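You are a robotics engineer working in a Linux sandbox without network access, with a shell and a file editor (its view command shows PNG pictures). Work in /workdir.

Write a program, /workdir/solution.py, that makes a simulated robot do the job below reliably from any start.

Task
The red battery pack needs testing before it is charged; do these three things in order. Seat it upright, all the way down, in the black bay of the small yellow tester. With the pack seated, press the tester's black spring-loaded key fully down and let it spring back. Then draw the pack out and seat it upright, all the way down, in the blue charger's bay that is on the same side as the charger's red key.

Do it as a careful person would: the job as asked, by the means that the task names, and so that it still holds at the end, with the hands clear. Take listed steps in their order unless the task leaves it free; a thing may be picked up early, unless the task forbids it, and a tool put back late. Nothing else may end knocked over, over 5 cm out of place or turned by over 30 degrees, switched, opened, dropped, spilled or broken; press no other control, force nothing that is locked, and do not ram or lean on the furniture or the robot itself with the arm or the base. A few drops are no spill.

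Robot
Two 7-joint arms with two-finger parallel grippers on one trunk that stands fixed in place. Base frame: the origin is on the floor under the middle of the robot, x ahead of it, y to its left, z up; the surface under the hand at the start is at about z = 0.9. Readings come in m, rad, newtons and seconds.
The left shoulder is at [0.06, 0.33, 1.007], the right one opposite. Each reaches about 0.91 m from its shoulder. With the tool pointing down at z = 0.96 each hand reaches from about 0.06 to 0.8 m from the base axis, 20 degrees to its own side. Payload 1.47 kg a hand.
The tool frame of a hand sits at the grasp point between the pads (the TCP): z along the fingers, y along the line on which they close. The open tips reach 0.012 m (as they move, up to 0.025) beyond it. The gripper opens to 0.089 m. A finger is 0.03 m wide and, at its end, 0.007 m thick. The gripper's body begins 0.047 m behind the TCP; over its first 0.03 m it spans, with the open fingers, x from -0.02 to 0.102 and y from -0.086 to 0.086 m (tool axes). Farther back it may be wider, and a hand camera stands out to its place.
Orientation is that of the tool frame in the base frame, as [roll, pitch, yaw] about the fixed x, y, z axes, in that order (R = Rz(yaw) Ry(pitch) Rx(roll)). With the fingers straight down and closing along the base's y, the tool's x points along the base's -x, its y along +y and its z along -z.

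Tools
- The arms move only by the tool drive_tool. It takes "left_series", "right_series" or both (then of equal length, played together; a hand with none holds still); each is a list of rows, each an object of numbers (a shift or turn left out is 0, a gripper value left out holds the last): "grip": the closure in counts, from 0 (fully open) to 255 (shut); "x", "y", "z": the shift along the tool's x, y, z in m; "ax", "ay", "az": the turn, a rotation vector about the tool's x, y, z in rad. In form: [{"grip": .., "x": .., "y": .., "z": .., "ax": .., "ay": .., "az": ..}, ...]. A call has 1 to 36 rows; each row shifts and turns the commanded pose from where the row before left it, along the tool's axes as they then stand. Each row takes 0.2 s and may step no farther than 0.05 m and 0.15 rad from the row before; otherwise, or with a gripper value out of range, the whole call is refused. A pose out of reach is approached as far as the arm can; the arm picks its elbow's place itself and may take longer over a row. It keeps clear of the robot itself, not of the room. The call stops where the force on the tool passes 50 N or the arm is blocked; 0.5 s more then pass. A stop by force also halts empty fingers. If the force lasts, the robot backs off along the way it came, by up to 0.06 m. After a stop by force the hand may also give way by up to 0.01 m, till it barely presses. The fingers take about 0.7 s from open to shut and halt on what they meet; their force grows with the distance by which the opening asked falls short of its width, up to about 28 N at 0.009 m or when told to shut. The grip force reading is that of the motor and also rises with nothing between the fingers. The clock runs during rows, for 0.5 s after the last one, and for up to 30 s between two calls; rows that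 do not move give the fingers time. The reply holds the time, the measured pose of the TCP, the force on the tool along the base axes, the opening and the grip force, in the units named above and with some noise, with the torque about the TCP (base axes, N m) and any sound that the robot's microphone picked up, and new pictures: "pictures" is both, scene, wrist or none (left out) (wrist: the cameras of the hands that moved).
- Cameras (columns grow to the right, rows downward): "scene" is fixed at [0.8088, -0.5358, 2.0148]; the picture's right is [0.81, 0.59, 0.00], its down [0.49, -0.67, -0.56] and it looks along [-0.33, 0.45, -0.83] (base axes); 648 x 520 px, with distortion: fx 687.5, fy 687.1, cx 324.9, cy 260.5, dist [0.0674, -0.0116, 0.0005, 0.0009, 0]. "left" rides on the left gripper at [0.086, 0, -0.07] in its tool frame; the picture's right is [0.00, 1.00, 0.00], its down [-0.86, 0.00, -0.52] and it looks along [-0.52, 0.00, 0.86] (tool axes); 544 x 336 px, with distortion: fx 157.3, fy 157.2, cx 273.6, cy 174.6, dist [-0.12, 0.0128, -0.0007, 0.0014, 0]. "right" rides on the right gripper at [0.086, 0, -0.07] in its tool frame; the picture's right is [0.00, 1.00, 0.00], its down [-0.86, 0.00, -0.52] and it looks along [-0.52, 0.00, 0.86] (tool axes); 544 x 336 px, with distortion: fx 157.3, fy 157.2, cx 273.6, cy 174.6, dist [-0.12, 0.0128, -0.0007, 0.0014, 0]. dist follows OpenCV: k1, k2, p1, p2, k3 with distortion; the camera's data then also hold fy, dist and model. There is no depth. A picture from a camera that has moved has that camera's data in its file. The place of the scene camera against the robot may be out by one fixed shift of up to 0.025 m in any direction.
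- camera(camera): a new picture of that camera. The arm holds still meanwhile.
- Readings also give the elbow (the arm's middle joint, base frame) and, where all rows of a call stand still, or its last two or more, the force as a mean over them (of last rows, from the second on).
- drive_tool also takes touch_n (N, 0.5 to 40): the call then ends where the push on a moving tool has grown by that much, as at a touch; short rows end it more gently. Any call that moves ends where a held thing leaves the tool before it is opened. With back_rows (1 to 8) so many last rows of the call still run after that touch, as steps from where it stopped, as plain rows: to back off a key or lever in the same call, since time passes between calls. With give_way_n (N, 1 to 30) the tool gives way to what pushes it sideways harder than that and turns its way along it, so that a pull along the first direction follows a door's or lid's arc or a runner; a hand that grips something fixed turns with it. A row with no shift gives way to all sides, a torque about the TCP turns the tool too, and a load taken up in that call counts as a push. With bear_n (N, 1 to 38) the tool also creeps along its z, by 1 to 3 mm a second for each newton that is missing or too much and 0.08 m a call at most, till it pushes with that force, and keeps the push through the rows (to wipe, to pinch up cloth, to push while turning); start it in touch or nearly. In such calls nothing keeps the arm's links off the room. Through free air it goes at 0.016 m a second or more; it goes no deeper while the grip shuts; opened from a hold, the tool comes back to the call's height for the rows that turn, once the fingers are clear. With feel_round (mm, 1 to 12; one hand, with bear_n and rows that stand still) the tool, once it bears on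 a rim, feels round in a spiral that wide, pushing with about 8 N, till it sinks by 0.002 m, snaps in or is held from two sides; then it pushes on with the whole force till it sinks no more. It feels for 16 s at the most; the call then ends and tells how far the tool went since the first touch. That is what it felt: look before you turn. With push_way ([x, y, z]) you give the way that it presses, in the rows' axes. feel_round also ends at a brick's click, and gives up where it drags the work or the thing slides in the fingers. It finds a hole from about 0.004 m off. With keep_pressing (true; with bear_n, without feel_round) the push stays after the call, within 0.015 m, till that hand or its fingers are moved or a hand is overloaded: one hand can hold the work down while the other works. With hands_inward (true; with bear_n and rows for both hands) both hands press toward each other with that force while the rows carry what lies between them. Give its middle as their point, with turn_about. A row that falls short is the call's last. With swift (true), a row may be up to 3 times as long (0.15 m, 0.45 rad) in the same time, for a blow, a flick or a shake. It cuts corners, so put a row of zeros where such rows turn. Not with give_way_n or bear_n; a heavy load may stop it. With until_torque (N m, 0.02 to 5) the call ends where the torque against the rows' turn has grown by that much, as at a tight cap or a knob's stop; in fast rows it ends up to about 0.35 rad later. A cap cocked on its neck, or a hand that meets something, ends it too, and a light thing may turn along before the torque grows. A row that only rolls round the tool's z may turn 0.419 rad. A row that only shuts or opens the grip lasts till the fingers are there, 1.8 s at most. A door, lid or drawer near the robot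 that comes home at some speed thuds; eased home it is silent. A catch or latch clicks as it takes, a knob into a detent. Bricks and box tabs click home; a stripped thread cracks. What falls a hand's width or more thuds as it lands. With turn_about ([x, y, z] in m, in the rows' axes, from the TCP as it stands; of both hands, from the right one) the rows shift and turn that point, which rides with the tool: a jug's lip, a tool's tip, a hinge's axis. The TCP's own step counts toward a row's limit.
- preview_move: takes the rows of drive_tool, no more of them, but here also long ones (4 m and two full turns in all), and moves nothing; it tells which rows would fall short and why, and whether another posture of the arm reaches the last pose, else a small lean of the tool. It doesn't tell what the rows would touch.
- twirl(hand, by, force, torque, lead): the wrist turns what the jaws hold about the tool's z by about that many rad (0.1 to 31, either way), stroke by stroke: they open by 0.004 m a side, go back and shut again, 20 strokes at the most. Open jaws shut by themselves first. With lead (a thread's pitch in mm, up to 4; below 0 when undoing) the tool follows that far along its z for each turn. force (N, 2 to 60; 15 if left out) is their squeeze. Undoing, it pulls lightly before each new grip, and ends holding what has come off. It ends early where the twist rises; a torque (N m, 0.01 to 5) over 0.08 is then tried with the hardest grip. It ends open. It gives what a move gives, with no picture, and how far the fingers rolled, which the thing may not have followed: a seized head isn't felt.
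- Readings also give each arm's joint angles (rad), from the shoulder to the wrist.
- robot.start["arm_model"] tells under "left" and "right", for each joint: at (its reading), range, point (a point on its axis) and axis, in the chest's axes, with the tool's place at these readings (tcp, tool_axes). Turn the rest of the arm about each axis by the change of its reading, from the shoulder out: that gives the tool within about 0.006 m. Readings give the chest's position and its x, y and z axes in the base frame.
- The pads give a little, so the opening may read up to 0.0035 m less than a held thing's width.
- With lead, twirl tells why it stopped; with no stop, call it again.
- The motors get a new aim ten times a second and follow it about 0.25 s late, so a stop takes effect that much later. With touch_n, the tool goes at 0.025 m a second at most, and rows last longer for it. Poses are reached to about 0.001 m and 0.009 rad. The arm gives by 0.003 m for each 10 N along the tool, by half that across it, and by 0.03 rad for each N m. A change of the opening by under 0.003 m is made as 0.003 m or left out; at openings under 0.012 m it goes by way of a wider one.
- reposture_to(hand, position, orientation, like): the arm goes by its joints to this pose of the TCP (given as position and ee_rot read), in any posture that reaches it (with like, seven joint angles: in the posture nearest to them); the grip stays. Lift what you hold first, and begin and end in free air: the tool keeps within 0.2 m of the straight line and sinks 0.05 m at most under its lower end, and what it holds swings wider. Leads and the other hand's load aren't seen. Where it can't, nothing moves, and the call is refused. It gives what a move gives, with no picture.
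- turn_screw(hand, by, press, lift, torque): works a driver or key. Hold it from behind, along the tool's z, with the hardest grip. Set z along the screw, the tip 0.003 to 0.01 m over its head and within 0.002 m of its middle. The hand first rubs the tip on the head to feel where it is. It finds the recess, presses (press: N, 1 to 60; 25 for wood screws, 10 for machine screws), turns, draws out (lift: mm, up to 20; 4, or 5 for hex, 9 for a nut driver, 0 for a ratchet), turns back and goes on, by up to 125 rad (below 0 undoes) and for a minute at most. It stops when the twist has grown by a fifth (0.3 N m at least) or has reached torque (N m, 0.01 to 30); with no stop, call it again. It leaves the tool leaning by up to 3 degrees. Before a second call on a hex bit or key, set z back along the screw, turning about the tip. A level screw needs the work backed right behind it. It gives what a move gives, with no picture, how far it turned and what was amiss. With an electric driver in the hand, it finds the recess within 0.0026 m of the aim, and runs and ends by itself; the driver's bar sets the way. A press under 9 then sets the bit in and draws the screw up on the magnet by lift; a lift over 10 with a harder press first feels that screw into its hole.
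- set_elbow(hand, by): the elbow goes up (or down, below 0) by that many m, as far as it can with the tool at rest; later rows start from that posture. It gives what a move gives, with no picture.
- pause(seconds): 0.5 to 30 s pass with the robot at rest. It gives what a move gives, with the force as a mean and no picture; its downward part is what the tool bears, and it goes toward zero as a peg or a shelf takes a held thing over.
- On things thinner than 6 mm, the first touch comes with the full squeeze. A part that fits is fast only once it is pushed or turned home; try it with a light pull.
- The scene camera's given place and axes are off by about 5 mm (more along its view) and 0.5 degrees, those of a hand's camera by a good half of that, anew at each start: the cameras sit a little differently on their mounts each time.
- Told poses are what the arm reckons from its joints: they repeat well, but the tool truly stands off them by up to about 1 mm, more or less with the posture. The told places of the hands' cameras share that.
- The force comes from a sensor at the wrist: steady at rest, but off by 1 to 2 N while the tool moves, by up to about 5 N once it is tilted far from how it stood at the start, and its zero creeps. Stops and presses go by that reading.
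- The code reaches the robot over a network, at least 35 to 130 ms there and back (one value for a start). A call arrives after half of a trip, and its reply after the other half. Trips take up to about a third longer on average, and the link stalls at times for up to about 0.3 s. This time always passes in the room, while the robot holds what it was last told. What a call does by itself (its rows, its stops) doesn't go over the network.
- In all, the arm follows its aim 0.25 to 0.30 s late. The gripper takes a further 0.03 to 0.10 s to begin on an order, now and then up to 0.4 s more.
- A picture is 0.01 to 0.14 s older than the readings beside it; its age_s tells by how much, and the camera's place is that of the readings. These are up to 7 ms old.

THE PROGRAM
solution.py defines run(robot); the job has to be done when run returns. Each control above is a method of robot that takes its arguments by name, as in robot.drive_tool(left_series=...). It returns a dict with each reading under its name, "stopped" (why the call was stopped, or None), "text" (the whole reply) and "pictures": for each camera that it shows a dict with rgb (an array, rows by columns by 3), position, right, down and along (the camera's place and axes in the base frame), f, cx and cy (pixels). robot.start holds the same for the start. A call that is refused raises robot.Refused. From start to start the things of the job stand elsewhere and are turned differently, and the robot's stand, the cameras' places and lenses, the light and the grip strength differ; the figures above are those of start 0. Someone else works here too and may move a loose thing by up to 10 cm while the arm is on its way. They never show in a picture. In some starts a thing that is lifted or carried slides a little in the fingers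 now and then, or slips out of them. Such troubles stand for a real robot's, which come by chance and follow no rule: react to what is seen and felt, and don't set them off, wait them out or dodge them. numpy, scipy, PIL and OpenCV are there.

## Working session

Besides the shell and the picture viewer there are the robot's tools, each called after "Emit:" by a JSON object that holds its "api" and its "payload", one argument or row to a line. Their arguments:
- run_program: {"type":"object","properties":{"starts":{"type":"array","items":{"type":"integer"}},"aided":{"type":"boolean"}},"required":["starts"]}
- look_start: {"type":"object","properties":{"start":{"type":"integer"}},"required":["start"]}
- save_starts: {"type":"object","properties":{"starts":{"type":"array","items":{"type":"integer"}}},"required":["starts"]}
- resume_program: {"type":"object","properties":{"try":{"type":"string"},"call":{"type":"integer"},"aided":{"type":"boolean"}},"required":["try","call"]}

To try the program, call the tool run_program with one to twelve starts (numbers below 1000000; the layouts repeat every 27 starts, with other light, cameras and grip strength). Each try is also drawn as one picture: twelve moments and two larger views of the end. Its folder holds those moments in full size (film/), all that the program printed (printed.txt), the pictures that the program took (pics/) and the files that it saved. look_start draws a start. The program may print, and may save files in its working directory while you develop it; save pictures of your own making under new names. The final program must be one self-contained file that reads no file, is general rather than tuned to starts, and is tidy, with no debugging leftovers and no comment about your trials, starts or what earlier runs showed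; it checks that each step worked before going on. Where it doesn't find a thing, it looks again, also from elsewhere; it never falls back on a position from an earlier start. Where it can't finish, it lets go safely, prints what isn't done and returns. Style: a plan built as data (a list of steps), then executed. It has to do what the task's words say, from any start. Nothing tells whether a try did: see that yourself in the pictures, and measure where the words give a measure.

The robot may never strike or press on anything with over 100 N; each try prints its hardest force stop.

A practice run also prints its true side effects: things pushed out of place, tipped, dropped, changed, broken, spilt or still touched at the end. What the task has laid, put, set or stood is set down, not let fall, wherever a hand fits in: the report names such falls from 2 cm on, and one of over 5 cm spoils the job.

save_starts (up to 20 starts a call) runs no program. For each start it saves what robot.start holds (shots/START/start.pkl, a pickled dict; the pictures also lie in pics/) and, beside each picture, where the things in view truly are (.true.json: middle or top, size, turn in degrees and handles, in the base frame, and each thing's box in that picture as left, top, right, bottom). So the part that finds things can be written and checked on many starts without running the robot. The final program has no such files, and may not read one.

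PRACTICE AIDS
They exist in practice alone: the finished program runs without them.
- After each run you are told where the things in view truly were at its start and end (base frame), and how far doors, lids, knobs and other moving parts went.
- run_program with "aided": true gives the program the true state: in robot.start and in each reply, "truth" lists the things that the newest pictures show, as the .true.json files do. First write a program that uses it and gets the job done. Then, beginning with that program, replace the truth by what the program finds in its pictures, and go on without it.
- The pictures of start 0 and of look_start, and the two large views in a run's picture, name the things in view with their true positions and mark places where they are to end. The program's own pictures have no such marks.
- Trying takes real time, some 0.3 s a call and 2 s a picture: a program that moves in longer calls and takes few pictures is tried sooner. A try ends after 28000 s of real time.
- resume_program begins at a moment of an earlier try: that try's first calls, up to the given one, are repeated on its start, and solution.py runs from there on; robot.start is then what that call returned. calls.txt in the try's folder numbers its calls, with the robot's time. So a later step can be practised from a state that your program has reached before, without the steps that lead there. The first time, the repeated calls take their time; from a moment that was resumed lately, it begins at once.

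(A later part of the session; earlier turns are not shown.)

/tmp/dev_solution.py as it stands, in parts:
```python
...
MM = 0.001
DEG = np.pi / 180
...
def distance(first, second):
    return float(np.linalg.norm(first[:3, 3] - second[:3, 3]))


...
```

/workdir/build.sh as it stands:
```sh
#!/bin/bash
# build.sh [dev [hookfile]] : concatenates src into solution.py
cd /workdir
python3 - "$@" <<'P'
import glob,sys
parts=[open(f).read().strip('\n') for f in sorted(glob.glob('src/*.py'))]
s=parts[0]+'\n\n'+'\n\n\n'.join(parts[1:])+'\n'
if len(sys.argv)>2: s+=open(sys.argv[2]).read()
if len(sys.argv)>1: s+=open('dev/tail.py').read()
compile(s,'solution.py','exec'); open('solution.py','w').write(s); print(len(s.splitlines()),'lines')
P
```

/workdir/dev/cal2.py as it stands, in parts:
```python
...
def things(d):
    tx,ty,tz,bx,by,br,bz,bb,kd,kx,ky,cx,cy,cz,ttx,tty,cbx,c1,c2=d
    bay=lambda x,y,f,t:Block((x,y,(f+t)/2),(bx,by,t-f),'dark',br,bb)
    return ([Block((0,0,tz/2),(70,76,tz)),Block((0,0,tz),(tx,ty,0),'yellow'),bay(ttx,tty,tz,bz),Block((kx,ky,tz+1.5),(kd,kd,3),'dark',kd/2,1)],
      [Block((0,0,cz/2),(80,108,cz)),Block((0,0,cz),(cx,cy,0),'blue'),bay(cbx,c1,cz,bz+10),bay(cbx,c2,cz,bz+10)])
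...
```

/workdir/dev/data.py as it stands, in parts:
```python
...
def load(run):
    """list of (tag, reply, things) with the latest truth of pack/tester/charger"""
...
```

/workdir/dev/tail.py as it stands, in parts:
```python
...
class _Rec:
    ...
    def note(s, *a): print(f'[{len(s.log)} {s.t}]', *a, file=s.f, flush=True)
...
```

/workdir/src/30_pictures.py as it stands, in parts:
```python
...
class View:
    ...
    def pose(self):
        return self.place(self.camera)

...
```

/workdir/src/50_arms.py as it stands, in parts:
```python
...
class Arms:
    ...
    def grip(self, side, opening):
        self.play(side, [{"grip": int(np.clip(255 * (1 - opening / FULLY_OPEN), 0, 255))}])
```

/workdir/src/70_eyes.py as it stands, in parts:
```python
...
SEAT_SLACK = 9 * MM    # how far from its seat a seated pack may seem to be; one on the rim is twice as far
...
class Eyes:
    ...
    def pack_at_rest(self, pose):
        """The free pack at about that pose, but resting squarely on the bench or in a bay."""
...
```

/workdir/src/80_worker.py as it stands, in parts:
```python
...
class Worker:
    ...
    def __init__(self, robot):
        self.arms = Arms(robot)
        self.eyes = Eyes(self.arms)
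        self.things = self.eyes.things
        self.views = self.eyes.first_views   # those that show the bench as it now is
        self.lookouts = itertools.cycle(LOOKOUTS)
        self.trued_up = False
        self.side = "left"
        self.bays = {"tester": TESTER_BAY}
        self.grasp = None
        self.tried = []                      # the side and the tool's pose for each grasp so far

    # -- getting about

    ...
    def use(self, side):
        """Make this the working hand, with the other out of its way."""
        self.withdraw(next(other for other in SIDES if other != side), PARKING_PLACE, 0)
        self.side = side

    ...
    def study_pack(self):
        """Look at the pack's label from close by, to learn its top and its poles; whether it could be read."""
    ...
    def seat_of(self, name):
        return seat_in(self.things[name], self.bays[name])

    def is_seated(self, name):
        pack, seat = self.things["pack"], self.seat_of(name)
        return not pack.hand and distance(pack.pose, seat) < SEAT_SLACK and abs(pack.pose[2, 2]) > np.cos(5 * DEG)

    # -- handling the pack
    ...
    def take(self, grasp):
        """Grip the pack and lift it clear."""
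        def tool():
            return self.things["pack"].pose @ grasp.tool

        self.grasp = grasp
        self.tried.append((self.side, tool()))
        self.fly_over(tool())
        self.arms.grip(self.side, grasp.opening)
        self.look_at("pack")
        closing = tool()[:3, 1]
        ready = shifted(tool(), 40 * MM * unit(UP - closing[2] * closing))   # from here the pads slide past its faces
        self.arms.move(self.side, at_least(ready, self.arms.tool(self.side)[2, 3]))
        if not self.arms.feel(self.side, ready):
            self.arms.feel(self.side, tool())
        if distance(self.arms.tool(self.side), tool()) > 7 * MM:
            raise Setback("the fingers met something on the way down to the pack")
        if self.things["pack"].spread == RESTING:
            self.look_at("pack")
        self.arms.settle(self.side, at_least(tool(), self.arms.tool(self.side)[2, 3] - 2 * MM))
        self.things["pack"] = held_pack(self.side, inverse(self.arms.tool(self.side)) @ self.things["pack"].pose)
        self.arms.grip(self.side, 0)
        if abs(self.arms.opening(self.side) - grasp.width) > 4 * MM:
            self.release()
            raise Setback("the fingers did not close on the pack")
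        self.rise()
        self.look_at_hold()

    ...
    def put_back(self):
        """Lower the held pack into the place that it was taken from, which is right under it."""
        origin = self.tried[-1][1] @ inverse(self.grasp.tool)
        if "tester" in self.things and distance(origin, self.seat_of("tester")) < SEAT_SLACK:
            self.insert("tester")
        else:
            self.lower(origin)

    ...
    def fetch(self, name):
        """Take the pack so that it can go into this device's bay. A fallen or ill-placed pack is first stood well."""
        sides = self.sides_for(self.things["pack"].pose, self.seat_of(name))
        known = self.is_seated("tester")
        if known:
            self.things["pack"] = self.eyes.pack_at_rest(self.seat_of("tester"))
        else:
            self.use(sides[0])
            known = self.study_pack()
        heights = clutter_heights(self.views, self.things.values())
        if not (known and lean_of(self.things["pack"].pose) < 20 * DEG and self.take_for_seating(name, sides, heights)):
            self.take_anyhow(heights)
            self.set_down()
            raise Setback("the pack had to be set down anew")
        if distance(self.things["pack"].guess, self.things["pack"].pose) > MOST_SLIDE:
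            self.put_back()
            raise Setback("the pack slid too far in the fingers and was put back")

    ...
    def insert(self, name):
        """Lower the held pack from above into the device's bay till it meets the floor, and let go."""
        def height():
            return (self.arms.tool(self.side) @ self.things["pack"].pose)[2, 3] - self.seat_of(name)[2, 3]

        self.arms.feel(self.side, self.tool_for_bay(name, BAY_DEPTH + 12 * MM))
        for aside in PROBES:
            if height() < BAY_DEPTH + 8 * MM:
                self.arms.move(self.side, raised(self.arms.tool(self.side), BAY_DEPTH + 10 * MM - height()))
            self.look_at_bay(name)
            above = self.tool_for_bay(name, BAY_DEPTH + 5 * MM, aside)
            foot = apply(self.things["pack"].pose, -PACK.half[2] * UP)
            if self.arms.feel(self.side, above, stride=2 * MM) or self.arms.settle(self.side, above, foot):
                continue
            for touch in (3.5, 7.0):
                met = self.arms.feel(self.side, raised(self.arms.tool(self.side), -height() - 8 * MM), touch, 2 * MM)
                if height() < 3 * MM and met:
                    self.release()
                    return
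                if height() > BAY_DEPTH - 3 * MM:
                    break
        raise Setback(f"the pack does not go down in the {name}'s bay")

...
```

Emit:
{"api": "run_program", "payload": {
  "starts": [315,316,317,319,320,321,322,323]
}}

```text
start 315: the program ran to its end; ended at 172 s after 115 calls; force stops 0; side effects: none; picture: runs/021_start315/film.png
truly, at the start (base frame, m): battery pack middle [0.415, -0.183, 0.932], turned -20.0 degrees; tester bay top [0.679, 0.012, 0.937], turned -90.0 degrees; test key middle [0.647, -0.022, 0.935], slid to -0.0 (shut 0.0, open 0.002); charger right bay top [0.828, -0.021, 0.947], turned -90.0 degrees; battery pack middle [0.5, -0.22, 0.932], turned -90.0 degrees; insulating tape middle [0.575, 0.0, 0.909], turned -90.0 degrees; knurled shaft cap middle [0.595, -0.185, 0.942], turned -90.0 degrees; soldering iron cord middle [0.646, 0.161, 0.906]; brushless motor middle [0.595, -0.185, 0.922], turned -90.0 degrees; knurled shaft cap middle [0.615, -0.125, 0.942], turned -90.0 degrees; nail brush middle [0.575, 0.37, 0.917], turned -86.0 degrees; battery tester middle [0.665, 0.0, 0.929], turned -90.0 degrees; brushless motor middle [0.615, -0.125, 0.922], turned -90.0 degrees; circuit board middle [0.67, 0.315, 0.905], turned -96.0 degrees
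truly, at the end (base frame, m): battery pack middle [0.829, -0.021, 0.979], turned -91.0 degrees; tester bay top [0.679, 0.012, 0.937], turned -90.0 degrees; test key middle [0.647, -0.022, 0.935], slid to -0.0 (shut 0.0, open 0.002); charger right bay top [0.828, -0.021, 0.947], turned -90.0 degrees; battery pack middle [0.5, -0.22, 0.932], turned -90.0 degrees; knurled shaft cap middle [0.595, -0.185, 0.942], turned -90.0 degrees; knurled shaft cap middle [0.615, -0.125, 0.942], turned -90.0 degrees; brushless motor middle [0.595, -0.185, 0.922], turned -90.0 degrees; brushless motor middle [0.615, -0.125, 0.922], turned -90.0 degrees; insulating tape middle [0.575, 0.0, 0.909], turned -90.0 degrees; nut middle [0.705, -0.135, 0.907], turned -90.0 degrees; battery tester middle [0.665, 0.0, 0.929], turned -90.0 degrees; nut middle [0.705, -0.195, 0.907], turned -56.0 degrees; nut middle [0.717, -0.165, 0.907], turned -73.0 degrees; nut middle [0.717, -0.225, 0.907], turned -39.0 degrees; hex key middle [0.77, -0.17, 0.905], turned -80.0 degrees
truly, parts that move: test key slides from 0 (shut) to 2 (open) mm: -0 at the start, -0 to 2 on the way, -0 at the end; charger power key slides from 0 (shut) to 2 (open) mm: -0 at the start, -0 to -0 on the way, -0 at the end; soldering station power key slides from 0 (shut) to 2 (open) mm: -0 at the start, -0 to -0 on the way, -0 at the end; temperature dial turns from 0 (shut) to 270 (open) degrees: 90 at the start, 90 to 90 on the way, 90 at the end
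Done: the pack is tested and seated in the charger.

start 316: the program ran to its end; ended at 240 s after 151 calls; force stops 0; side effects: none; picture: runs/021_start316/film.png
truly, at the start (base frame, m): battery pack middle [0.384, -0.218, 0.932], turned 19.0 degrees; tester bay top [0.629, 0.112, 0.937], turned -90.0 degrees; test key middle [0.597, 0.078, 0.935], slid to -0.0 (shut 0.0, open 0.002); charger right bay top [0.778, 0.079, 0.947], turned -90.0 degrees; battery pack middle [0.45, -0.12, 0.932], turned -90.0 degrees; insulating tape middle [0.525, 0.1, 0.909], turned -90.0 degrees; knurled shaft cap middle [0.545, -0.085, 0.942], turned -90.0 degrees; knurled shaft cap middle [0.565, -0.025, 0.942], turned -90.0 degrees; brushless motor middle [0.545, -0.085, 0.922], turned -90.0 degrees; soldering iron cord middle [0.596, 0.261, 0.906]; battery tester middle [0.615, 0.1, 0.929], turned -90.0 degrees; brushless motor middle [0.565, -0.025, 0.922], turned -90.0 degrees; nail brush middle [0.525, 0.47, 0.917], turned -86.0 degrees; nut middle [0.655, -0.095, 0.907], turned -56.0 degrees; nut middle [0.655, -0.035, 0.907], turned -90.0 degrees; nut middle [0.667, -0.125, 0.907], turned -39.0 degrees
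truly, at the end (base frame, m): battery pack middle [0.778, 0.079, 0.979], turned -90.0 degrees; tester bay top [0.629, 0.112, 0.937], turned -90.0 degrees; test key middle [0.597, 0.078, 0.935], slid to -0.0 (shut 0.0, open 0.002); charger right bay top [0.778, 0.079, 0.947], turned -90.0 degrees; insulating tape middle [0.525, 0.1, 0.909], turned -90.0 degrees; battery tester middle [0.615, 0.1, 0.929], turned -90.0 degrees; knurled shaft cap middle [0.565, -0.025, 0.942], turned -90.0 degrees; soldering iron cord middle [0.596, 0.261, 0.906]; brushless motor middle [0.565, -0.025, 0.922], turned -90.0 degrees; knurled shaft cap middle [0.545, -0.085, 0.942], turned -90.0 degrees; brushless motor middle [0.545, -0.085, 0.922], turned -90.0 degrees; temperature dial middle [0.729, 0.252, 0.929], turned to 90.0 degrees (shut 0.0, open 270.0); battery pack middle [0.45, -0.12, 0.932], turned -90.0 degrees; nut middle [0.655, -0.035, 0.907], turned -90.0 degrees; battery charger middle [0.77, 0.105, 0.934], turned -90.0 degrees; nut middle [0.667, -0.065, 0.907], turned -73.0 degrees
truly, parts that move: test key slides from 0 (shut) to 2 (open) mm: -0 at the start, -0 to 2 on the way, -0 at the end; temperature dial turns from 0 (shut) to 270 (open) degrees: 90 at the start, 90 to 90 on the way, 90 at the end; red jumper wire fourth length turns from 0 (shut) to 100 (open) degrees: 0 at the start, 0 to 0 on the way, 0 at the end; third motor phase lead third length turns from 0 (shut) to 100 (open) degrees: -0 at the start, -0 to -0 on the way, -0 at the end; front sensor cable third length turns from 0 (shut) to 100 (open) degrees: -0 at the start, -0 to -0 on the way, -0 at the end; top sensor cable third length turns from 0 (shut) to 100 (open) degrees: -0 at the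 start, -0 to -0 on the way, -0 at the end; first motor phase lead third length turns from 0 (shut) to 100 (open) degrees: -0 at the start, -0 to -0 on the way, -0 at the end; second motor phase lead third length turns from 0 (shut) to 100 (open) degrees: -0 at the start, -0 to -0 on the way, -0 at the end
Setback (seat the pack in the tester): stopped in row 1 (right hand): the held thing left the tool; the commanded pose is now the measured one
Done: the pack is tested and seated in the charger.

start 317: the program ran to its end; ended at 152 s after 103 calls; force stops 0; side effects: none; picture: runs/021_start317/film.png
truly, at the start (base frame, m): battery pack middle [0.371, -0.184, 0.932], turned 7.0 degrees; tester bay top [0.579, 0.112, 0.937], turned -90.0 degrees; test key middle [0.547, 0.078, 0.935], slid to -0.0 (shut 0.0, open 0.002); charger right bay top [0.728, 0.079, 0.947], turned -90.0 degrees; battery pack middle [0.4, -0.12, 0.932], turned -90.0 degrees; knurled shaft cap middle [0.495, -0.085, 0.942], turned -90.0 degrees; brushless motor middle [0.495, -0.085, 0.922], turned -90.0 degrees; insulating tape middle [0.475, 0.1, 0.909], turned -90.0 degrees; knurled shaft cap middle [0.515, -0.025, 0.942], turned -90.0 degrees; brushless motor middle [0.515, -0.025, 0.922], turned -90.0 degrees; battery tester middle [0.565, 0.1, 0.929], turned -90.0 degrees; soldering iron cord middle [0.546, 0.261, 0.906]; nut middle [0.605, -0.095, 0.907], turned -56.0 degrees; nut middle [0.617, -0.125, 0.907], turned -39.0 degrees; nut middle [0.605, -0.035, 0.907], turned -90.0 degrees; nut middle [0.617, -0.065, 0.907], turned -73.0 degrees
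truly, at the end (base frame, m): battery pack middle [0.728, 0.079, 0.979], turned -90.0 degrees; tester bay top [0.579, 0.112, 0.937], turned -90.0 degrees; test key middle [0.547, 0.078, 0.935], slid to -0.0 (shut 0.0, open 0.002); charger right bay top [0.728, 0.079, 0.947], turned -90.0 degrees; insulating tape middle [0.475, 0.1, 0.909], turned -90.0 degrees; battery tester middle [0.565, 0.1, 0.929], turned -90.0 degrees; soldering iron cord middle [0.546, 0.261, 0.906]; knurled shaft cap middle [0.515, -0.025, 0.942], turned -90.0 degrees; brushless motor middle [0.515, -0.025, 0.922], turned -90.0 degrees; temperature dial middle [0.679, 0.252, 0.929], turned to 90.0 degrees (shut 0.0, open 270.0); knurled shaft cap middle [0.495, -0.085, 0.942], turned -90.0 degrees; nut middle [0.605, -0.035, 0.907], turned -90.0 degrees; brushless motor middle [0.495, -0.085, 0.922], turned -90.0 degrees; battery charger middle [0.72, 0.105, 0.934], turned -90.0 degrees; foam wrist rest middle [0.494, -0.446, 0.913]; soldering station middle [0.75, 0.23, 0.943], turned -90.0 degrees
truly, parts that move: test key slides from 0 (shut) to 2 (open) mm: -0 at the start, -0 to 2 on the way, -0 at the end; temperature dial turns from 0 (shut) to 270 (open) degrees: 90 at the start, 90 to 90 on the way, 90 at the end; third motor phase lead third length turns from 0 (shut) to 100 (open) degrees: -0 at the start, -0 to -0 on the way, -0 at the end; first motor phase lead third length turns from 0 (shut) to 100 (open) degrees: -0 at the start, -0 to -0 on the way, -0 at the end; red jumper wire fourth length turns from 0 (shut) to 100 (open) degrees: 0 at the start, 0 to 0 on the way, 0 at the end; charger power key slides from 0 (shut) to 2 (open) mm: -0 at the start, -0 to -0 on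 the way, -0 at the end; soldering station power key slides from 0 (shut) to 2 (open) mm: -0 at the start, -0 to -0 on the way, -0 at the end; front sensor cable third length turns from 0 (shut) to 100 (open) degrees: -0 at the start, -0 to -0 on the way, -0 at the end
Done: the pack is tested and seated in the charger.

start 319: the program ran to its end; ended at 166 s after 115 calls; force stops 0; side effects: none; picture: runs/021_start319/film.png
truly, at the start (base frame, m): battery pack middle [0.448, -0.143, 0.932], turned 112.0 degrees; tester bay top [0.679, 0.062, 0.937], turned -90.0 degrees; test key middle [0.647, 0.028, 0.935], slid to -0.0 (shut 0.0, open 0.002); charger right bay top [0.828, 0.029, 0.947], turned -90.0 degrees; battery pack middle [0.5, -0.17, 0.932], turned -90.0 degrees; knurled shaft cap middle [0.595, -0.135, 0.942], turned -90.0 degrees; brushless motor middle [0.595, -0.135, 0.922], turned -90.0 degrees; knurled shaft cap middle [0.615, -0.075, 0.942], turned -90.0 degrees; brushless motor middle [0.615, -0.075, 0.922], turned -90.0 degrees; insulating tape middle [0.575, 0.05, 0.909], turned -90.0 degrees; soldering iron cord middle [0.646, 0.211, 0.906]; nail brush middle [0.575, 0.42, 0.917], turned -86.0 degrees
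truly, at the end (base frame, m): battery pack middle [0.827, 0.029, 0.979], turned -90.0 degrees; tester bay top [0.679, 0.062, 0.937], turned -90.0 degrees; test key middle [0.647, 0.028, 0.935], slid to -0.0 (shut 0.0, open 0.002); charger right bay top [0.828, 0.029, 0.947], turned -90.0 degrees; insulating tape middle [0.575, 0.05, 0.909], turned -90.0 degrees; soldering iron cord middle [0.646, 0.211, 0.906]; battery tester middle [0.665, 0.05, 0.929], turned -90.0 degrees; knurled shaft cap middle [0.615, -0.075, 0.942], turned -90.0 degrees; brushless motor middle [0.615, -0.075, 0.922], turned -90.0 degrees; nail brush middle [0.575, 0.42, 0.917], turned -86.0 degrees; knurled shaft cap middle [0.595, -0.135, 0.942], turned -90.0 degrees; temperature dial middle [0.779, 0.202, 0.929], turned to 90.0 degrees (shut 0.0, open 270.0); circuit board middle [0.67, 0.365, 0.905], turned -96.0 degrees; brushless motor middle [0.595, -0.135, 0.922], turned -90.0 degrees; battery pack middle [0.5, -0.17, 0.932], turned -90.0 degrees; soldering iron middle [0.806, 0.285, 0.936], turned -90.0 degrees
truly, parts that move: test key slides from 0 (shut) to 2 (open) mm: -0 at the start, -0 to 2 on the way, -0 at the end; temperature dial turns from 0 (shut) to 270 (open) degrees: 90 at the start, 90 to 90 on the way, 90 at the end; charger power key slides from 0 (shut) to 2 (open) mm: -0 at the start, -0 to -0 on the way, -0 at the end; soldering station power key slides from 0 (shut) to 2 (open) mm: -0 at the start, -0 to -0 on the way, -0 at the end
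Done: the pack is tested and seated in the charger.

start 320: the program ran to its end; ended at 146 s after 106 calls; force stops 0; side effects: none; picture: runs/021_start320/film.png
truly, at the start (base frame, m): battery pack middle [0.318, -0.191, 0.932], turned -144.0 degrees; tester bay top [0.679, 0.062, 0.937], turned -90.0 degrees; test key middle [0.647, 0.028, 0.935], slid to -0.0 (shut 0.0, open 0.002); charger right bay top [0.828, 0.029, 0.947], turned -90.0 degrees; battery pack middle [0.5, -0.17, 0.932], turned -90.0 degrees; knurled shaft cap middle [0.595, -0.135, 0.942], turned -90.0 degrees; brushless motor middle [0.595, -0.135, 0.922], turned -90.0 degrees; knurled shaft cap middle [0.615, -0.075, 0.942], turned -90.0 degrees; brushless motor middle [0.615, -0.075, 0.922], turned -90.0 degrees; insulating tape middle [0.575, 0.05, 0.909], turned -90.0 degrees; soldering iron cord middle [0.646, 0.211, 0.906]; battery tester middle [0.665, 0.05, 0.929], turned -90.0 degrees
truly, at the end (base frame, m): battery pack middle [0.827, 0.03, 0.979], turned -90.0 degrees; tester bay top [0.679, 0.062, 0.937], turned -90.0 degrees; test key middle [0.647, 0.028, 0.935], slid to -0.0 (shut 0.0, open 0.002); charger right bay top [0.828, 0.029, 0.947], turned -90.0 degrees; insulating tape middle [0.575, 0.05, 0.909], turned -90.0 degrees; soldering iron cord middle [0.646, 0.211, 0.906]; battery tester middle [0.665, 0.05, 0.929], turned -90.0 degrees; knurled shaft cap middle [0.615, -0.075, 0.942], turned -90.0 degrees; brushless motor middle [0.615, -0.075, 0.922], turned -90.0 degrees; nail brush middle [0.575, 0.42, 0.917], turned -86.0 degrees; knurled shaft cap middle [0.595, -0.135, 0.942], turned -90.0 degrees; temperature dial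 middle [0.779, 0.202, 0.929], turned to 90.0 degrees (shut 0.0, open 270.0); circuit board middle [0.67, 0.365, 0.905], turned -96.0 degrees; brushless motor middle [0.595, -0.135, 0.922], turned -90.0 degrees; battery pack middle [0.5, -0.17, 0.932], turned -90.0 degrees; soldering iron middle [0.806, 0.285, 0.936], turned -90.0 degrees
truly, parts that move: test key slides from 0 (shut) to 2 (open) mm: -0 at the start, -0 to 2 on the way, -0 at the end; charger power key slides from 0 (shut) to 2 (open) mm: -0 at the start, -0 to -0 on the way, -0 at the end; soldering station power key slides from 0 (shut) to 2 (open) mm: -0 at the start, -0 to -0 on the way, -0 at the end; temperature dial turns from 0 (shut) to 270 (open) degrees: 90 at the start, 90 to 90 on the way, 90 at the end
Done: the pack is tested and seated in the charger.

start 321: the program ran to its end; ended at 163 s after 110 calls; force stops 0; side effects: none; picture: runs/021_start321/film.png
truly, at the start (base frame, m): battery pack middle [0.433, -0.214, 0.932], turned 17.0 degrees; tester bay top [0.629, 0.112, 0.937], turned -90.0 degrees; test key middle [0.597, 0.078, 0.935], slid to -0.0 (shut 0.0, open 0.002); charger right bay top [0.778, 0.079, 0.947], turned -90.0 degrees; battery pack middle [0.45, -0.12, 0.932], turned -90.0 degrees; insulating tape middle [0.525, 0.1, 0.909], turned -90.0 degrees; knurled shaft cap middle [0.545, -0.085, 0.942], turned -90.0 degrees; soldering iron cord middle [0.596, 0.261, 0.906]; battery tester middle [0.615, 0.1, 0.929], turned -90.0 degrees; knurled shaft cap middle [0.565, -0.025, 0.942], turned -90.0 degrees; brushless motor middle [0.545, -0.085, 0.922], turned -90.0 degrees; brushless motor middle [0.565, -0.025, 0.922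], turned -90.0 degrees; nail brush middle [0.525, 0.47, 0.917], turned -86.0 degrees
truly, at the end (base frame, m): battery pack middle [0.779, 0.079, 0.979], turned -90.0 degrees; tester bay top [0.629, 0.112, 0.937], turned -90.0 degrees; test key middle [0.597, 0.078, 0.935], slid to -0.0 (shut 0.0, open 0.002); charger right bay top [0.778, 0.079, 0.947], turned -90.0 degrees; insulating tape middle [0.525, 0.1, 0.909], turned -90.0 degrees; battery tester middle [0.615, 0.1, 0.929], turned -90.0 degrees; knurled shaft cap middle [0.565, -0.025, 0.942], turned -90.0 degrees; soldering iron cord middle [0.596, 0.261, 0.906]; brushless motor middle [0.565, -0.025, 0.922], turned -90.0 degrees; knurled shaft cap middle [0.545, -0.085, 0.942], turned -90.0 degrees; brushless motor middle [0.545, -0.085, 0.922], turned -90.0 degrees; battery pack middle [0.45, -0.12, 0.932], turned -90.0 degrees; nut middle [0.655, -0.035, 0.907], turned -90.0 degrees; battery charger middle [0.77, 0.105, 0.934], turned -90.0 degrees; nut middle [0.667, -0.065, 0.907], turned -73.0 degrees; foam wrist rest middle [0.544, -0.446, 0.913]
truly, parts that move: test key slides from 0 (shut) to 2 (open) mm: -0 at the start, -0 to 2 on the way, -0 at the end; red jumper wire fourth length turns from 0 (shut) to 100 (open) degrees: 0 at the start, 0 to 0 on the way, 0 at the end; third motor phase lead third length turns from 0 (shut) to 100 (open) degrees: -0 at the start, -0 to -0 on the way, -0 at the end; red jumper wire third length turns from 0 (shut) to 100 (open) degrees: -0.1 at the start, -0.1 to -0.1 on the way, -0.1 at the end; black jumper wire fourth length turns from 0 (shut) to 100 (open) degrees: 0 at the start, 0 to 0 on the way, 0 at the end; front sensor cable third length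 turns from 0 (shut) to 100 (open) degrees: -0 at the start, -0 to -0 on the way, -0 at the end; charger power key slides from 0 (shut) to 2 (open) mm: -0 at the start, -0 to -0 on the way, -0 at the end; soldering station power key slides from 0 (shut) to 2 (open) mm: -0 at the start, -0 to -0 on the way, -0 at the end
Done: the pack is tested and seated in the charger.

start 322: the program ran to its end; ended at 213 s after 150 calls; force stops 0; side effects: none; picture: runs/021_start322/film.png
truly, at the start (base frame, m): battery pack middle [0.352, 0.098, 0.932], turned -78.0 degrees; tester bay top [0.629, 0.062, 0.937], turned -90.0 degrees; test key middle [0.597, 0.028, 0.935], slid to -0.0 (shut 0.0, open 0.002); charger right bay top [0.778, 0.029, 0.947], turned -90.0 degrees; battery pack middle [0.45, -0.17, 0.932], turned -90.0 degrees; knurled shaft cap middle [0.545, -0.135, 0.942], turned -90.0 degrees; brushless motor middle [0.545, -0.135, 0.922], turned -90.0 degrees; knurled shaft cap middle [0.565, -0.075, 0.942], turned -90.0 degrees; brushless motor middle [0.565, -0.075, 0.922], turned -90.0 degrees; insulating tape middle [0.525, 0.05, 0.909], turned -90.0 degrees; nut middle [0.655, -0.145, 0.907], turned -56.0 degrees; nut middle [0.655, -0.085, 0.907], turned -90.0 degrees; nut middle [0.667, -0.175, 0.907], turned -39.0 degrees; nut middle [0.667, -0.115, 0.907], turned -73.0 degrees; battery tester middle [0.615, 0.05, 0.929], turned -90.0 degrees; soldering iron cord middle [0.596, 0.211, 0.906]
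truly, at the end (base frame, m): battery pack middle [0.778, 0.029, 0.979], turned -90.0 degrees; tester bay top [0.629, 0.062, 0.937], turned -90.0 degrees; test key middle [0.597, 0.028, 0.935], slid to -0.0 (shut 0.0, open 0.002); charger right bay top [0.778, 0.029, 0.947], turned -90.0 degrees; insulating tape middle [0.525, 0.05, 0.909], turned -90.0 degrees; soldering iron cord middle [0.596, 0.211, 0.906]; battery tester middle [0.615, 0.05, 0.929], turned -90.0 degrees; knurled shaft cap middle [0.565, -0.075, 0.942], turned -90.0 degrees; brushless motor middle [0.565, -0.075, 0.922], turned -90.0 degrees; nail brush middle [0.525, 0.42, 0.917], turned -86.0 degrees; circuit board middle [0.62, 0.365, 0.905], turned -96.0 degrees; knurled shaft cap middle [0.545, -0.135, 0.942], turned -90.0 degrees; soldering iron middle [0.756, 0.285, 0.936], turned -90.0 degrees; brushless motor middle [0.545, -0.135, 0.922], turned -90.0 degrees; nut middle [0.655, -0.085, 0.907], turned -90.0 degrees; battery charger middle [0.77, 0.055, 0.934], turned -90.0 degrees
truly, parts that move: test key slides from 0 (shut) to 2 (open) mm: -0 at the start, -0 to 2 on the way, -0 at the end; temperature dial turns from 0 (shut) to 270 (open) degrees: 90 at the start, 90 to 90 on the way, 90 at the end; soldering station power key slides from 0 (shut) to 2 (open) mm: -0 at the start, -0 to -0 on the way, -0 at the end; charger power key slides from 0 (shut) to 2 (open) mm: -0 at the start, -0 to -0 on the way, -0 at the end; third motor phase lead third length turns from 0 (shut) to 100 (open) degrees: -0 at the start, -0 to -0 on the way, -0 at the end
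Setback (seat the pack in the charger, on the side of its red key): the pack slid too far in the fingers and was put back
Done: the pack is tested and seated in the charger.

start 323: the program ran to its end; ended at 148 s after 101 calls; force stops 0; side effects: none; picture: runs/021_start323/film.png
truly, at the start (base frame, m): battery pack middle [0.32, -0.088, 0.932], turned 106.0 degrees; tester bay top [0.629, 0.112, 0.937], turned -90.0 degrees; test key middle [0.597, 0.078, 0.935], slid to -0.0 (shut 0.0, open 0.002); charger right bay top [0.778, 0.079, 0.947], turned -90.0 degrees; battery pack middle [0.45, -0.12, 0.932], turned -90.0 degrees; knurled shaft cap middle [0.545, -0.085, 0.942], turned -90.0 degrees; insulating tape middle [0.525, 0.1, 0.909], turned -90.0 degrees; brushless motor middle [0.545, -0.085, 0.922], turned -90.0 degrees; knurled shaft cap middle [0.565, -0.025, 0.942], turned -90.0 degrees; brushless motor middle [0.565, -0.025, 0.922], turned -90.0 degrees; battery tester middle [0.615, 0.1, 0.929], turned -90.0 degrees; soldering iron cord middle [0.596, 0.261, 0.906]; nut middle [0.655, -0.095, 0.907], turned -56.0 degrees; nut middle [0.655, -0.035, 0.907], turned -90.0 degrees; nut middle [0.667, -0.125, 0.907], turned -39.0 degrees; nut middle [0.667, -0.065, 0.907], turned -73.0 degrees
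truly, at the end (base frame, m): battery pack middle [0.778, 0.079, 0.979], turned -90.0 degrees; tester bay top [0.629, 0.112, 0.937], turned -90.0 degrees; test key middle [0.597, 0.078, 0.935], slid to -0.0 (shut 0.0, open 0.002); charger right bay top [0.778, 0.079, 0.947], turned -90.0 degrees; insulating tape middle [0.525, 0.1, 0.909], turned -90.0 degrees; battery tester middle [0.615, 0.1, 0.929], turned -90.0 degrees; knurled shaft cap middle [0.565, -0.025, 0.942], turned -90.0 degrees; soldering iron cord middle [0.596, 0.261, 0.906]; brushless motor middle [0.565, -0.025, 0.922], turned -90.0 degrees; knurled shaft cap middle [0.545, -0.085, 0.942], turned -90.0 degrees; brushless motor middle [0.545, -0.085, 0.922], turned -90.0 degrees; soldering station power key middle [0.738, 0.21, 0.941], slid to -0.0 (shut 0.0, open 0.002); charger power key middle [0.728, 0.071, 0.921], slid to -0.0 (shut 0.0, open 0.002); temperature dial middle [0.729, 0.252, 0.929], turned to 90.0 degrees (shut 0.0, open 270.0); battery pack middle [0.45, -0.12, 0.932], turned -90.0 degrees; nut middle [0.655, -0.035, 0.907], turned -90.0 degrees
truly, parts that move: test key slides from 0 (shut) to 2 (open) mm: -0 at the start, -0 to 2 on the way, -0 at the end; soldering station power key slides from 0 (shut) to 2 (open) mm: -0 at the start, -0 to -0 on the way, -0 at the end; charger power key slides from 0 (shut) to 2 (open) mm: -0 at the start, -0 to -0 on the way, -0 at the end; temperature dial turns from 0 (shut) to 270 (open) degrees: 90 at the start, 90 to 90 on the way, 90 at the end
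Done: the pack is tested and seated in the charger.
```

```bash
cd /workdir; cp -r src src_bak_26of26; python3 - <<'P'
def sub(p,a,b):
    s=open(p).read(); assert s.count(a)==1,(p,a,s.count(a)); open(p,'w').write(s.replace(a,b))
W='src/80_worker.py'
sub(W,'''        self.tried = []                      # the side and the tool's pose for each grasp so far
''','''        self.tried = []                      # the side and the tool's pose for each grasp so far
        self.felt_home = None                # the device in which the pack was let go on the bay's floor
''')
sub(W,'''    def is_seated(self, name):
        pack, seat = self.things["pack"], self.seat_of(name)
        return not pack.hand and distance(pack.pose, seat) < SEAT_SLACK and abs(pack.pose[2, 2]) > np.cos(5 * DEG)
''','''    def device_at(self, pose):
        """The device in whose bay a pack in this pose stands upright and all the way down, if any."""
        near = (name for name in self.bays if name in self.things and distance(pose, self.seat_of(name)) < SEAT_SLACK)
        return next(near, None) if abs(pose[2, 2]) > np.cos(5 * DEG) else None

    def is_seated(self, name):
        """Whether the pack was felt to go home in the device and is seen there; having fallen in does not count."""
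        return self.felt_home == name == self.device_at(self.things["pack"].pose)
''')
sub(W,'''        self.arms.grip(self.side, 0)
        if abs(self.arms.opening''','''        self.felt_home = None
        self.arms.grip(self.side, 0)
        if abs(self.arms.opening''')
sub(W,'''        if "tester" in self.things and distance(origin, self.seat_of("tester")) < SEAT_SLACK:
            self.insert("tester")
''','''        if self.device_at(origin):
            self.insert(self.device_at(origin))
''')
sub(W,'''        known = self.is_seated("tester")
        if known:
            self.things["pack"] = self.eyes.pack_at_rest(self.seat_of("tester"))
        else:
            self.use(sides[0])
            known = self.study_pack()
''','''        device = self.device_at(self.things["pack"].pose)
        if device:
            self.things["pack"] = self.eyes.pack_at_rest(self.seat_of(device))
        else:
            self.use(sides[0])
        known = device or self.study_pack()
''')
sub(W,'''                if height() < 3 * MM and met:
''','''                if height() < 3 * MM and met:
                    self.felt_home = name
''')
P
cat > dev/dropin.py <<'P'

def _hook(rec, name, where, kw):
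    st = _TEST.setdefault('st', {'seen': 0, 'last': ''})
    first = name == 'drive_tool' and where.endswith('insert>feel>move') and 'insert' not in st['last']
    st['last'] = where
    if first:
        st['seen'] += 1
        if st['seen'] in (1, 3):
            key = next(k for k in kw if k.endswith('series'))
            rec.r.drive_tool(**{key: [{'grip': 110}, {}, {}, {}, {}, {'grip': 255}, {}, {}, {}]})
            rec.note('DROP', st); print('practice drop over bay', st['seen'])
_TEST = {'hook': _hook}
P
awk 'length>120' src/*.py; ./build.sh dev dev/dropin.py
```

```text
1390 lines
```

Emit:
{"api": "run_program", "payload": {
  "starts": [297,302,305],
  "aided": true
}}

```text
start 297: the program ran to its end; ended at 501 s after 318 calls; force stops 0; side effects: tape was pushed out of place; picture: runs/022_start297/film.png
truly, at the start (base frame, m): battery pack middle [0.34, -0.106, 0.932], turned 127.0 degrees; tester bay top [0.579, 0.062, 0.937], turned -90.0 degrees; test key middle [0.547, 0.028, 0.935], slid to -0.0 (shut 0.0, open 0.002); charger right bay top [0.728, 0.029, 0.947], turned -90.0 degrees; battery pack middle [0.4, -0.17, 0.932], turned -90.0 degrees; knurled shaft cap middle [0.495, -0.135, 0.942], turned -90.0 degrees; insulating tape middle [0.475, 0.05, 0.909], turned -90.0 degrees; knurled shaft cap middle [0.515, -0.075, 0.942], turned -90.0 degrees; brushless motor middle [0.495, -0.135, 0.922], turned -90.0 degrees; battery tester middle [0.565, 0.05, 0.929], turned -90.0 degrees; soldering iron cord middle [0.546, 0.211, 0.906]; brushless motor middle [0.515, -0.075, 0.922], turned -90.0 degrees; nut middle [0.605, -0.145, 0.907], turned -56.0 degrees; nut middle [0.605, -0.085, 0.907], turned -90.0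 degrees; nut middle [0.617, -0.175, 0.907], turned -39.0 degrees; nut middle [0.617, -0.115, 0.907], turned -73.0 degrees
truly, at the end (base frame, m): battery pack middle [0.728, 0.029, 0.979], turned -90.0 degrees; tester bay top [0.579, 0.062, 0.937], turned -90.0 degrees; test key middle [0.547, 0.028, 0.935], slid to -0.0 (shut 0.0, open 0.002); charger right bay top [0.728, 0.029, 0.947], turned -90.0 degrees; soldering iron cord middle [0.546, 0.211, 0.906]; battery tester middle [0.565, 0.05, 0.929], turned -90.0 degrees; insulating tape middle [0.423, 0.034, 0.909], turned -120.0 degrees; temperature dial middle [0.679, 0.202, 0.929], turned to 90.0 degrees (shut 0.0, open 270.0); knurled shaft cap middle [0.515, -0.075, 0.942], turned -90.0 degrees; brushless motor middle [0.515, -0.075, 0.922], turned -90.0 degrees; soldering iron middle [0.706, 0.285, 0.936], turned -90.0 degrees; circuit board middle [0.57, 0.365, 0.905], turned -96.0 degrees; soldering station middle [0.75, 0.18, 0.943], turned -90.0 degrees; battery charger middle [0.72, 0.055, 0.934], turned -90.0 degrees; nail brush middle [0.475, 0.42, 0.917], turned -86.0 degrees; knurled shaft cap middle [0.495, -0.135, 0.942], turned -90.0 degrees
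truly, parts that move: test key slides from 0 (shut) to 2 (open) mm: -0 at the start, -0 to 2 on the way, -0 at the end; temperature dial turns from 0 (shut) to 270 (open) degrees: 90 at the start, 90 to 90 on the way, 90 at the end; charger power key slides from 0 (shut) to 2 (open) mm: -0 at the start, -0 to -0 on the way, -0 at the end; soldering station power key slides from 0 (shut) to 2 (open) mm: -0 at the start, -0 to -0 on the way, -0 at the end; second motor phase lead third length turns from 0 (shut) to 100 (open) degrees: -0 at the start, -0 to -0 on the way, -0 at the end; battery lead third length turns from 0 (shut) to 100 (open) degrees: -0 at the start, -0 to -0 on the way, -0 at the end; front sensor cable third length turns from 0 (shut) to 100 (open) degrees: -0 at the start, -0 to -0 on the way, -0 at the end; balance lead second length turns from 0 (shut) to 100 (open) degrees: -0 at the start, -0 to -0 on the way, -0 at the end
practice drop over bay 1
Setback (seat the pack in the tester): the pack has slipped out
Setback (seat the pack in the tester): the pack had to be set down anew
Setback (seat the pack in the tester): the pack had to be set down anew
practice drop over bay 3
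Setback (seat the pack in the charger, on the side of its red key): the pack has slipped out
Done: the pack is tested and seated in the charger.

start 302: the program ran to its end; ended at 496 s after 355 calls; force stops 0; side effects: none; picture: runs/022_start302/film.png
truly, at the start (base frame, m): battery pack middle [0.498, 0.058, 0.932], turned 144.0 degrees; tester bay top [0.679, 0.112, 0.937], turned -90.0 degrees; test key middle [0.647, 0.078, 0.935], slid to -0.0 (shut 0.0, open 0.002); charger right bay top [0.828, 0.079, 0.947], turned -90.0 degrees; battery pack middle [0.5, -0.12, 0.932], turned -90.0 degrees; knurled shaft cap middle [0.595, -0.085, 0.942], turned -90.0 degrees; insulating tape middle [0.575, 0.1, 0.909], turned -90.0 degrees; knurled shaft cap middle [0.615, -0.025, 0.942], turned -90.0 degrees; brushless motor middle [0.595, -0.085, 0.922], turned -90.0 degrees
truly, at the end (base frame, m): battery pack middle [0.828, 0.078, 0.979], turned -90.0 degrees; tester bay top [0.677, 0.113, 0.937], turned -89.0 degrees; test key middle [0.646, 0.078, 0.935], slid to -0.0 (shut 0.0, open 0.002); charger right bay top [0.828, 0.079, 0.947], turned -90.0 degrees; insulating tape middle [0.575, 0.1, 0.909], turned -90.0 degrees; battery tester middle [0.664, 0.1, 0.929], turned -89.0 degrees; knurled shaft cap middle [0.615, -0.025, 0.942], turned -90.0 degrees; soldering iron cord middle [0.646, 0.261, 0.906]; brushless motor middle [0.615, -0.025, 0.922], turned -90.0 degrees; knurled shaft cap middle [0.595, -0.085, 0.942], turned -90.0 degrees; battery pack middle [0.5, -0.12, 0.932], turned -90.0 degrees; brushless motor middle [0.595, -0.085, 0.922], turned -90.0 degrees; nut middle [0.705, -0.035, 0.907], turned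 -90.0 degrees; soldering station power key middle [0.788, 0.21, 0.941], slid to -0.0 (shut 0.0, open 0.002); charger power key middle [0.778, 0.071, 0.921], slid to -0.0 (shut 0.0, open 0.002); temperature dial middle [0.779, 0.252, 0.929], turned to 90.0 degrees (shut 0.0, open 270.0)
truly, parts that move: test key slides from 0 (shut) to 2 (open) mm: -0 at the start, -0 to 2 on the way, -0 at the end; soldering station power key slides from 0 (shut) to 2 (open) mm: -0 at the start, -0 to -0 on the way, -0 at the end; charger power key slides from 0 (shut) to 2 (open) mm: -0 at the start, -0 to -0 on the way, -0 at the end; temperature dial turns from 0 (shut) to 270 (open) degrees: 90 at the start, 90 to 90 on the way, 90 at the end; third motor phase lead third length turns from 0 (shut) to 100 (open) degrees: -0 at the start, -0 to -0 on the way, -0 at the end; first motor phase lead third length turns from 0 (shut) to 100 (open) degrees: -0 at the start, -0 to -0 on the way, -0 at the end; red jumper wire fourth length turns from 0 (shut) to 100 (open) degrees: 0 at the start, 0 to 0 on the way, 0 at the end; red jumper wire third length turns from 0 (shut) to 100 (open) degrees: -0.1 at the start, -0.1 to -0.1 on the way, -0.1 at the end
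practice drop over bay 1
Setback (seat the pack in the tester): the pack has slipped out
practice drop over bay 3
Setback (seat the pack in the charger, on the side of its red key): the pack has slipped out
Setback (seat the pack in the charger, on the side of its red key): the pack had to be set down anew
Setback (seat the pack in the charger, on the side of its red key): the pack had to be set down anew
Done: the pack is tested and seated in the charger.

start 305: the program ran to its end; ended at 288 s after 204 calls; force stops 0; side effects: none; picture: runs/022_start305/film.png
truly, at the start (base frame, m): battery pack middle [0.419, 0.069, 0.932], turned -75.0 degrees; tester bay top [0.629, 0.012, 0.937], turned -90.0 degrees; test key middle [0.597, -0.022, 0.935], slid to -0.0 (shut 0.0, open 0.002); charger right bay top [0.778, -0.021, 0.947], turned -90.0 degrees; battery pack middle [0.45, -0.22, 0.932], turned -90.0 degrees; knurled shaft cap middle [0.545, -0.185, 0.942], turned -90.0 degrees; knurled shaft cap middle [0.565, -0.125, 0.942], turned -90.0 degrees; brushless motor middle [0.545, -0.185, 0.922], turned -90.0 degrees; brushless motor middle [0.565, -0.125, 0.922], turned -90.0 degrees; insulating tape middle [0.525, 0.0, 0.909], turned -90.0 degrees; battery tester middle [0.615, 0.0, 0.929], turned -90.0 degrees; nut middle [0.655, -0.135, 0.907], turned -90.0 degrees; soldering iron cord middle [0.596, 0.161, 0.906]; nut middle [0.655, -0.195, 0.907], turned -56.0 degrees; nut middle [0.667, -0.165, 0.907], turned -73.0 degrees; nut middle [0.667, -0.225, 0.907], turned -39.0 degrees
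truly, at the end (base frame, m): battery pack middle [0.778, -0.021, 0.979], turned -89.0 degrees; tester bay top [0.629, 0.012, 0.937], turned -90.0 degrees; test key middle [0.597, -0.022, 0.935], slid to -0.0 (shut 0.0, open 0.002); charger right bay top [0.778, -0.021, 0.947], turned -90.0 degrees; knurled shaft cap middle [0.545, -0.185, 0.942], turned -90.0 degrees; knurled shaft cap middle [0.565, -0.125, 0.942], turned -90.0 degrees; battery pack middle [0.45, -0.22, 0.932], turned -90.0 degrees; brushless motor middle [0.545, -0.185, 0.922], turned -90.0 degrees; brushless motor middle [0.565, -0.125, 0.922], turned -90.0 degrees; insulating tape middle [0.525, 0.0, 0.909], turned -90.0 degrees; nut middle [0.655, -0.135, 0.907], turned -90.0 degrees; nut middle [0.655, -0.195, 0.907], turned -56.0 degrees; nut middle [0.667, -0.165, 0.907], turned -73.0 degrees; battery tester middle [0.615, 0.0, 0.929], turned -90.0 degrees; nut middle [0.667, -0.225, 0.907], turned -39.0 degrees; hex key middle [0.72, -0.17, 0.905], turned -80.0 degrees
truly, parts that move: test key slides from 0 (shut) to 2 (open) mm: -0 at the start, -0 to 2 on the way, -0 at the end; temperature dial turns from 0 (shut) to 270 (open) degrees: 90 at the start, 90 to 90 on the way, 90 at the end; soldering station power key slides from 0 (shut) to 2 (open) mm: -0 at the start, -0 to -0 on the way, -0 at the end; charger power key slides from 0 (shut) to 2 (open) mm: -0 at the start, -0 to -0 on the way, -0 at the end
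practice drop over bay 1
Setback (seat the pack in the tester): the pack has slipped out
practice drop over bay 3
Setback (seat the pack in the charger, on the side of its red key): the pack has slipped out
Done: the pack is tested and seated in the charger.
```

```bash
cd /workdir; cat > dev/moved.py <<'P'
import pickle,sys,numpy as np
for run in sys.argv[1:]:
    log=pickle.load(open(f'/workdir/runs/{run}/log2.pkl','rb')); last={}
    for i,(n,kw,r,w) in enumerate(log):
        if not isinstance(r,dict) or not r.get('pictures'): continue
        for t in r.get('truth',[]):
            if t['name'] in('insulating tape','battery tester','battery charger'):
                c=np.array(t['centre'])
                if t['name'] in last and np.linalg.norm(c-last[t['name']])>0.0015: print(run,i+1,w,t['name'],last[t['name']],c)
                last[t['name']]=c
P
python3 dev/moved.py 022_start297 022_start302; grep -h "DROP\|search pack" runs/022_start297/notes.txt runs/022_start302/notes.txt | sed 's/  */ /g' | cut -c1-170
```

```text
022_start297 44 seat>insert>look_at_bay>look_at_hold>look insulating tape [0.475 0.05  0.909] [0.423 0.034 0.909]
[11 19.4] search pack True [0.87 0.87 0.86] [ 339. -106. 931.6] 37.9 lean 0.0 ('TRUE', [0.34, -0.106, 0.932], 127.0, 0)
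[42 74.2] DROP {'seen': 1, 'last': 'seat>insert>feel>move'}
[69 109.4] search pack True [0.78 0.78 0.76] [396.1 106.1 909.3] -23.1 lean 90.0 ('TRUE', [0.396, 0.106, 0.91], -113.0, 90)
[76 126.9] search pack True [0.79 0.78 0.77] [395.6 106. 909.5] 157.2 lean 90.0 ('TRUE', [0.396, 0.106, 0.91], -113.0, 90)
[120 197.9] search pack True [0.79 0.75 0.75] [314.4 -46.2 932. ] -89.5 lean 0.0 ('TRUE', [0.299, -0.04, 0.91], 90.0, 90)
[127 218.2] search pack True [0.87 0.86 0.86] [299.8 -39.9 910. ] -0.1 lean 90.0 ('TRUE', [0.299, -0.04, 0.91], 90.0, 90)
[178 301.5] search pack True [0.9 0.89 0.89] [331.6 -69.5 931.8] -1.8 lean 0.0 ('TRUE', [0.333, -0.07, 0.932], -90.0, 0)
[254 411.1] DROP {'seen': 3, 'last': 'seat>insert>feel>move'}
[281 445.6] search pack True [0.92 0.92 0.92] [728.5 28.4 978.9] 179.1 lean 0.0 ('TRUE', [0.728, 0.029, 0.979], -90.0, 0)
[11 19.2] search pack True [0.91 0.91 0.9 ] [499.1 58.2 932. ] 57.0 lean 0.0 ('TRUE', [0.498, 0.058, 0.932], 144.0, 0)
[42 70.8] DROP {'seen': 1, 'last': 'seat>insert>feel>move'}
[69 103.2] search pack True [0.84 0.84 0.84] [678.1 113.5 968.8] -177.4 lean 0.0 ('TRUE', [0.679, 0.113, 0.969], -88.0, 0)
[153 203.7] DROP {'seen': 3, 'last': 'seat>insert>feel>move'}
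[178 233.2] search pack True [0.75 0.66 0.6 ] [727.4 191.3 911.3] 111.4 lean 90.0 ('TRUE', [0.726, 0.189, 0.915], -157.0, 96)
[187 251.3] search pack True [0.72 0.62 0.59] [726.2 190.2 913.3] 112.4 lean 90.0 ('TRUE', [0.726, 0.189, 0.915], -157.0, 96)
[243 322.8] search pack True [0.83 0.8 0.8 ] [389.5 -12.3 909.7] 47.9 lean 90.0 ('TRUE', [0.389, -0.012, 0.91], 137.0, 90)
[250 341.0] search pack True [0.84 0.83 0.83] [388.5 -11.2 908.7] 47.2 lean 90.0 ('TRUE', [0.389, -0.012, 0.91], 137.0, 90)
[298 424.0] search pack True [0.84 0.82 0.81] [359.8 -10.4 932. ] -0.1 lean 0.0 ('TRUE', [0.36, -0.01, 0.932], -90.0, 0)
```

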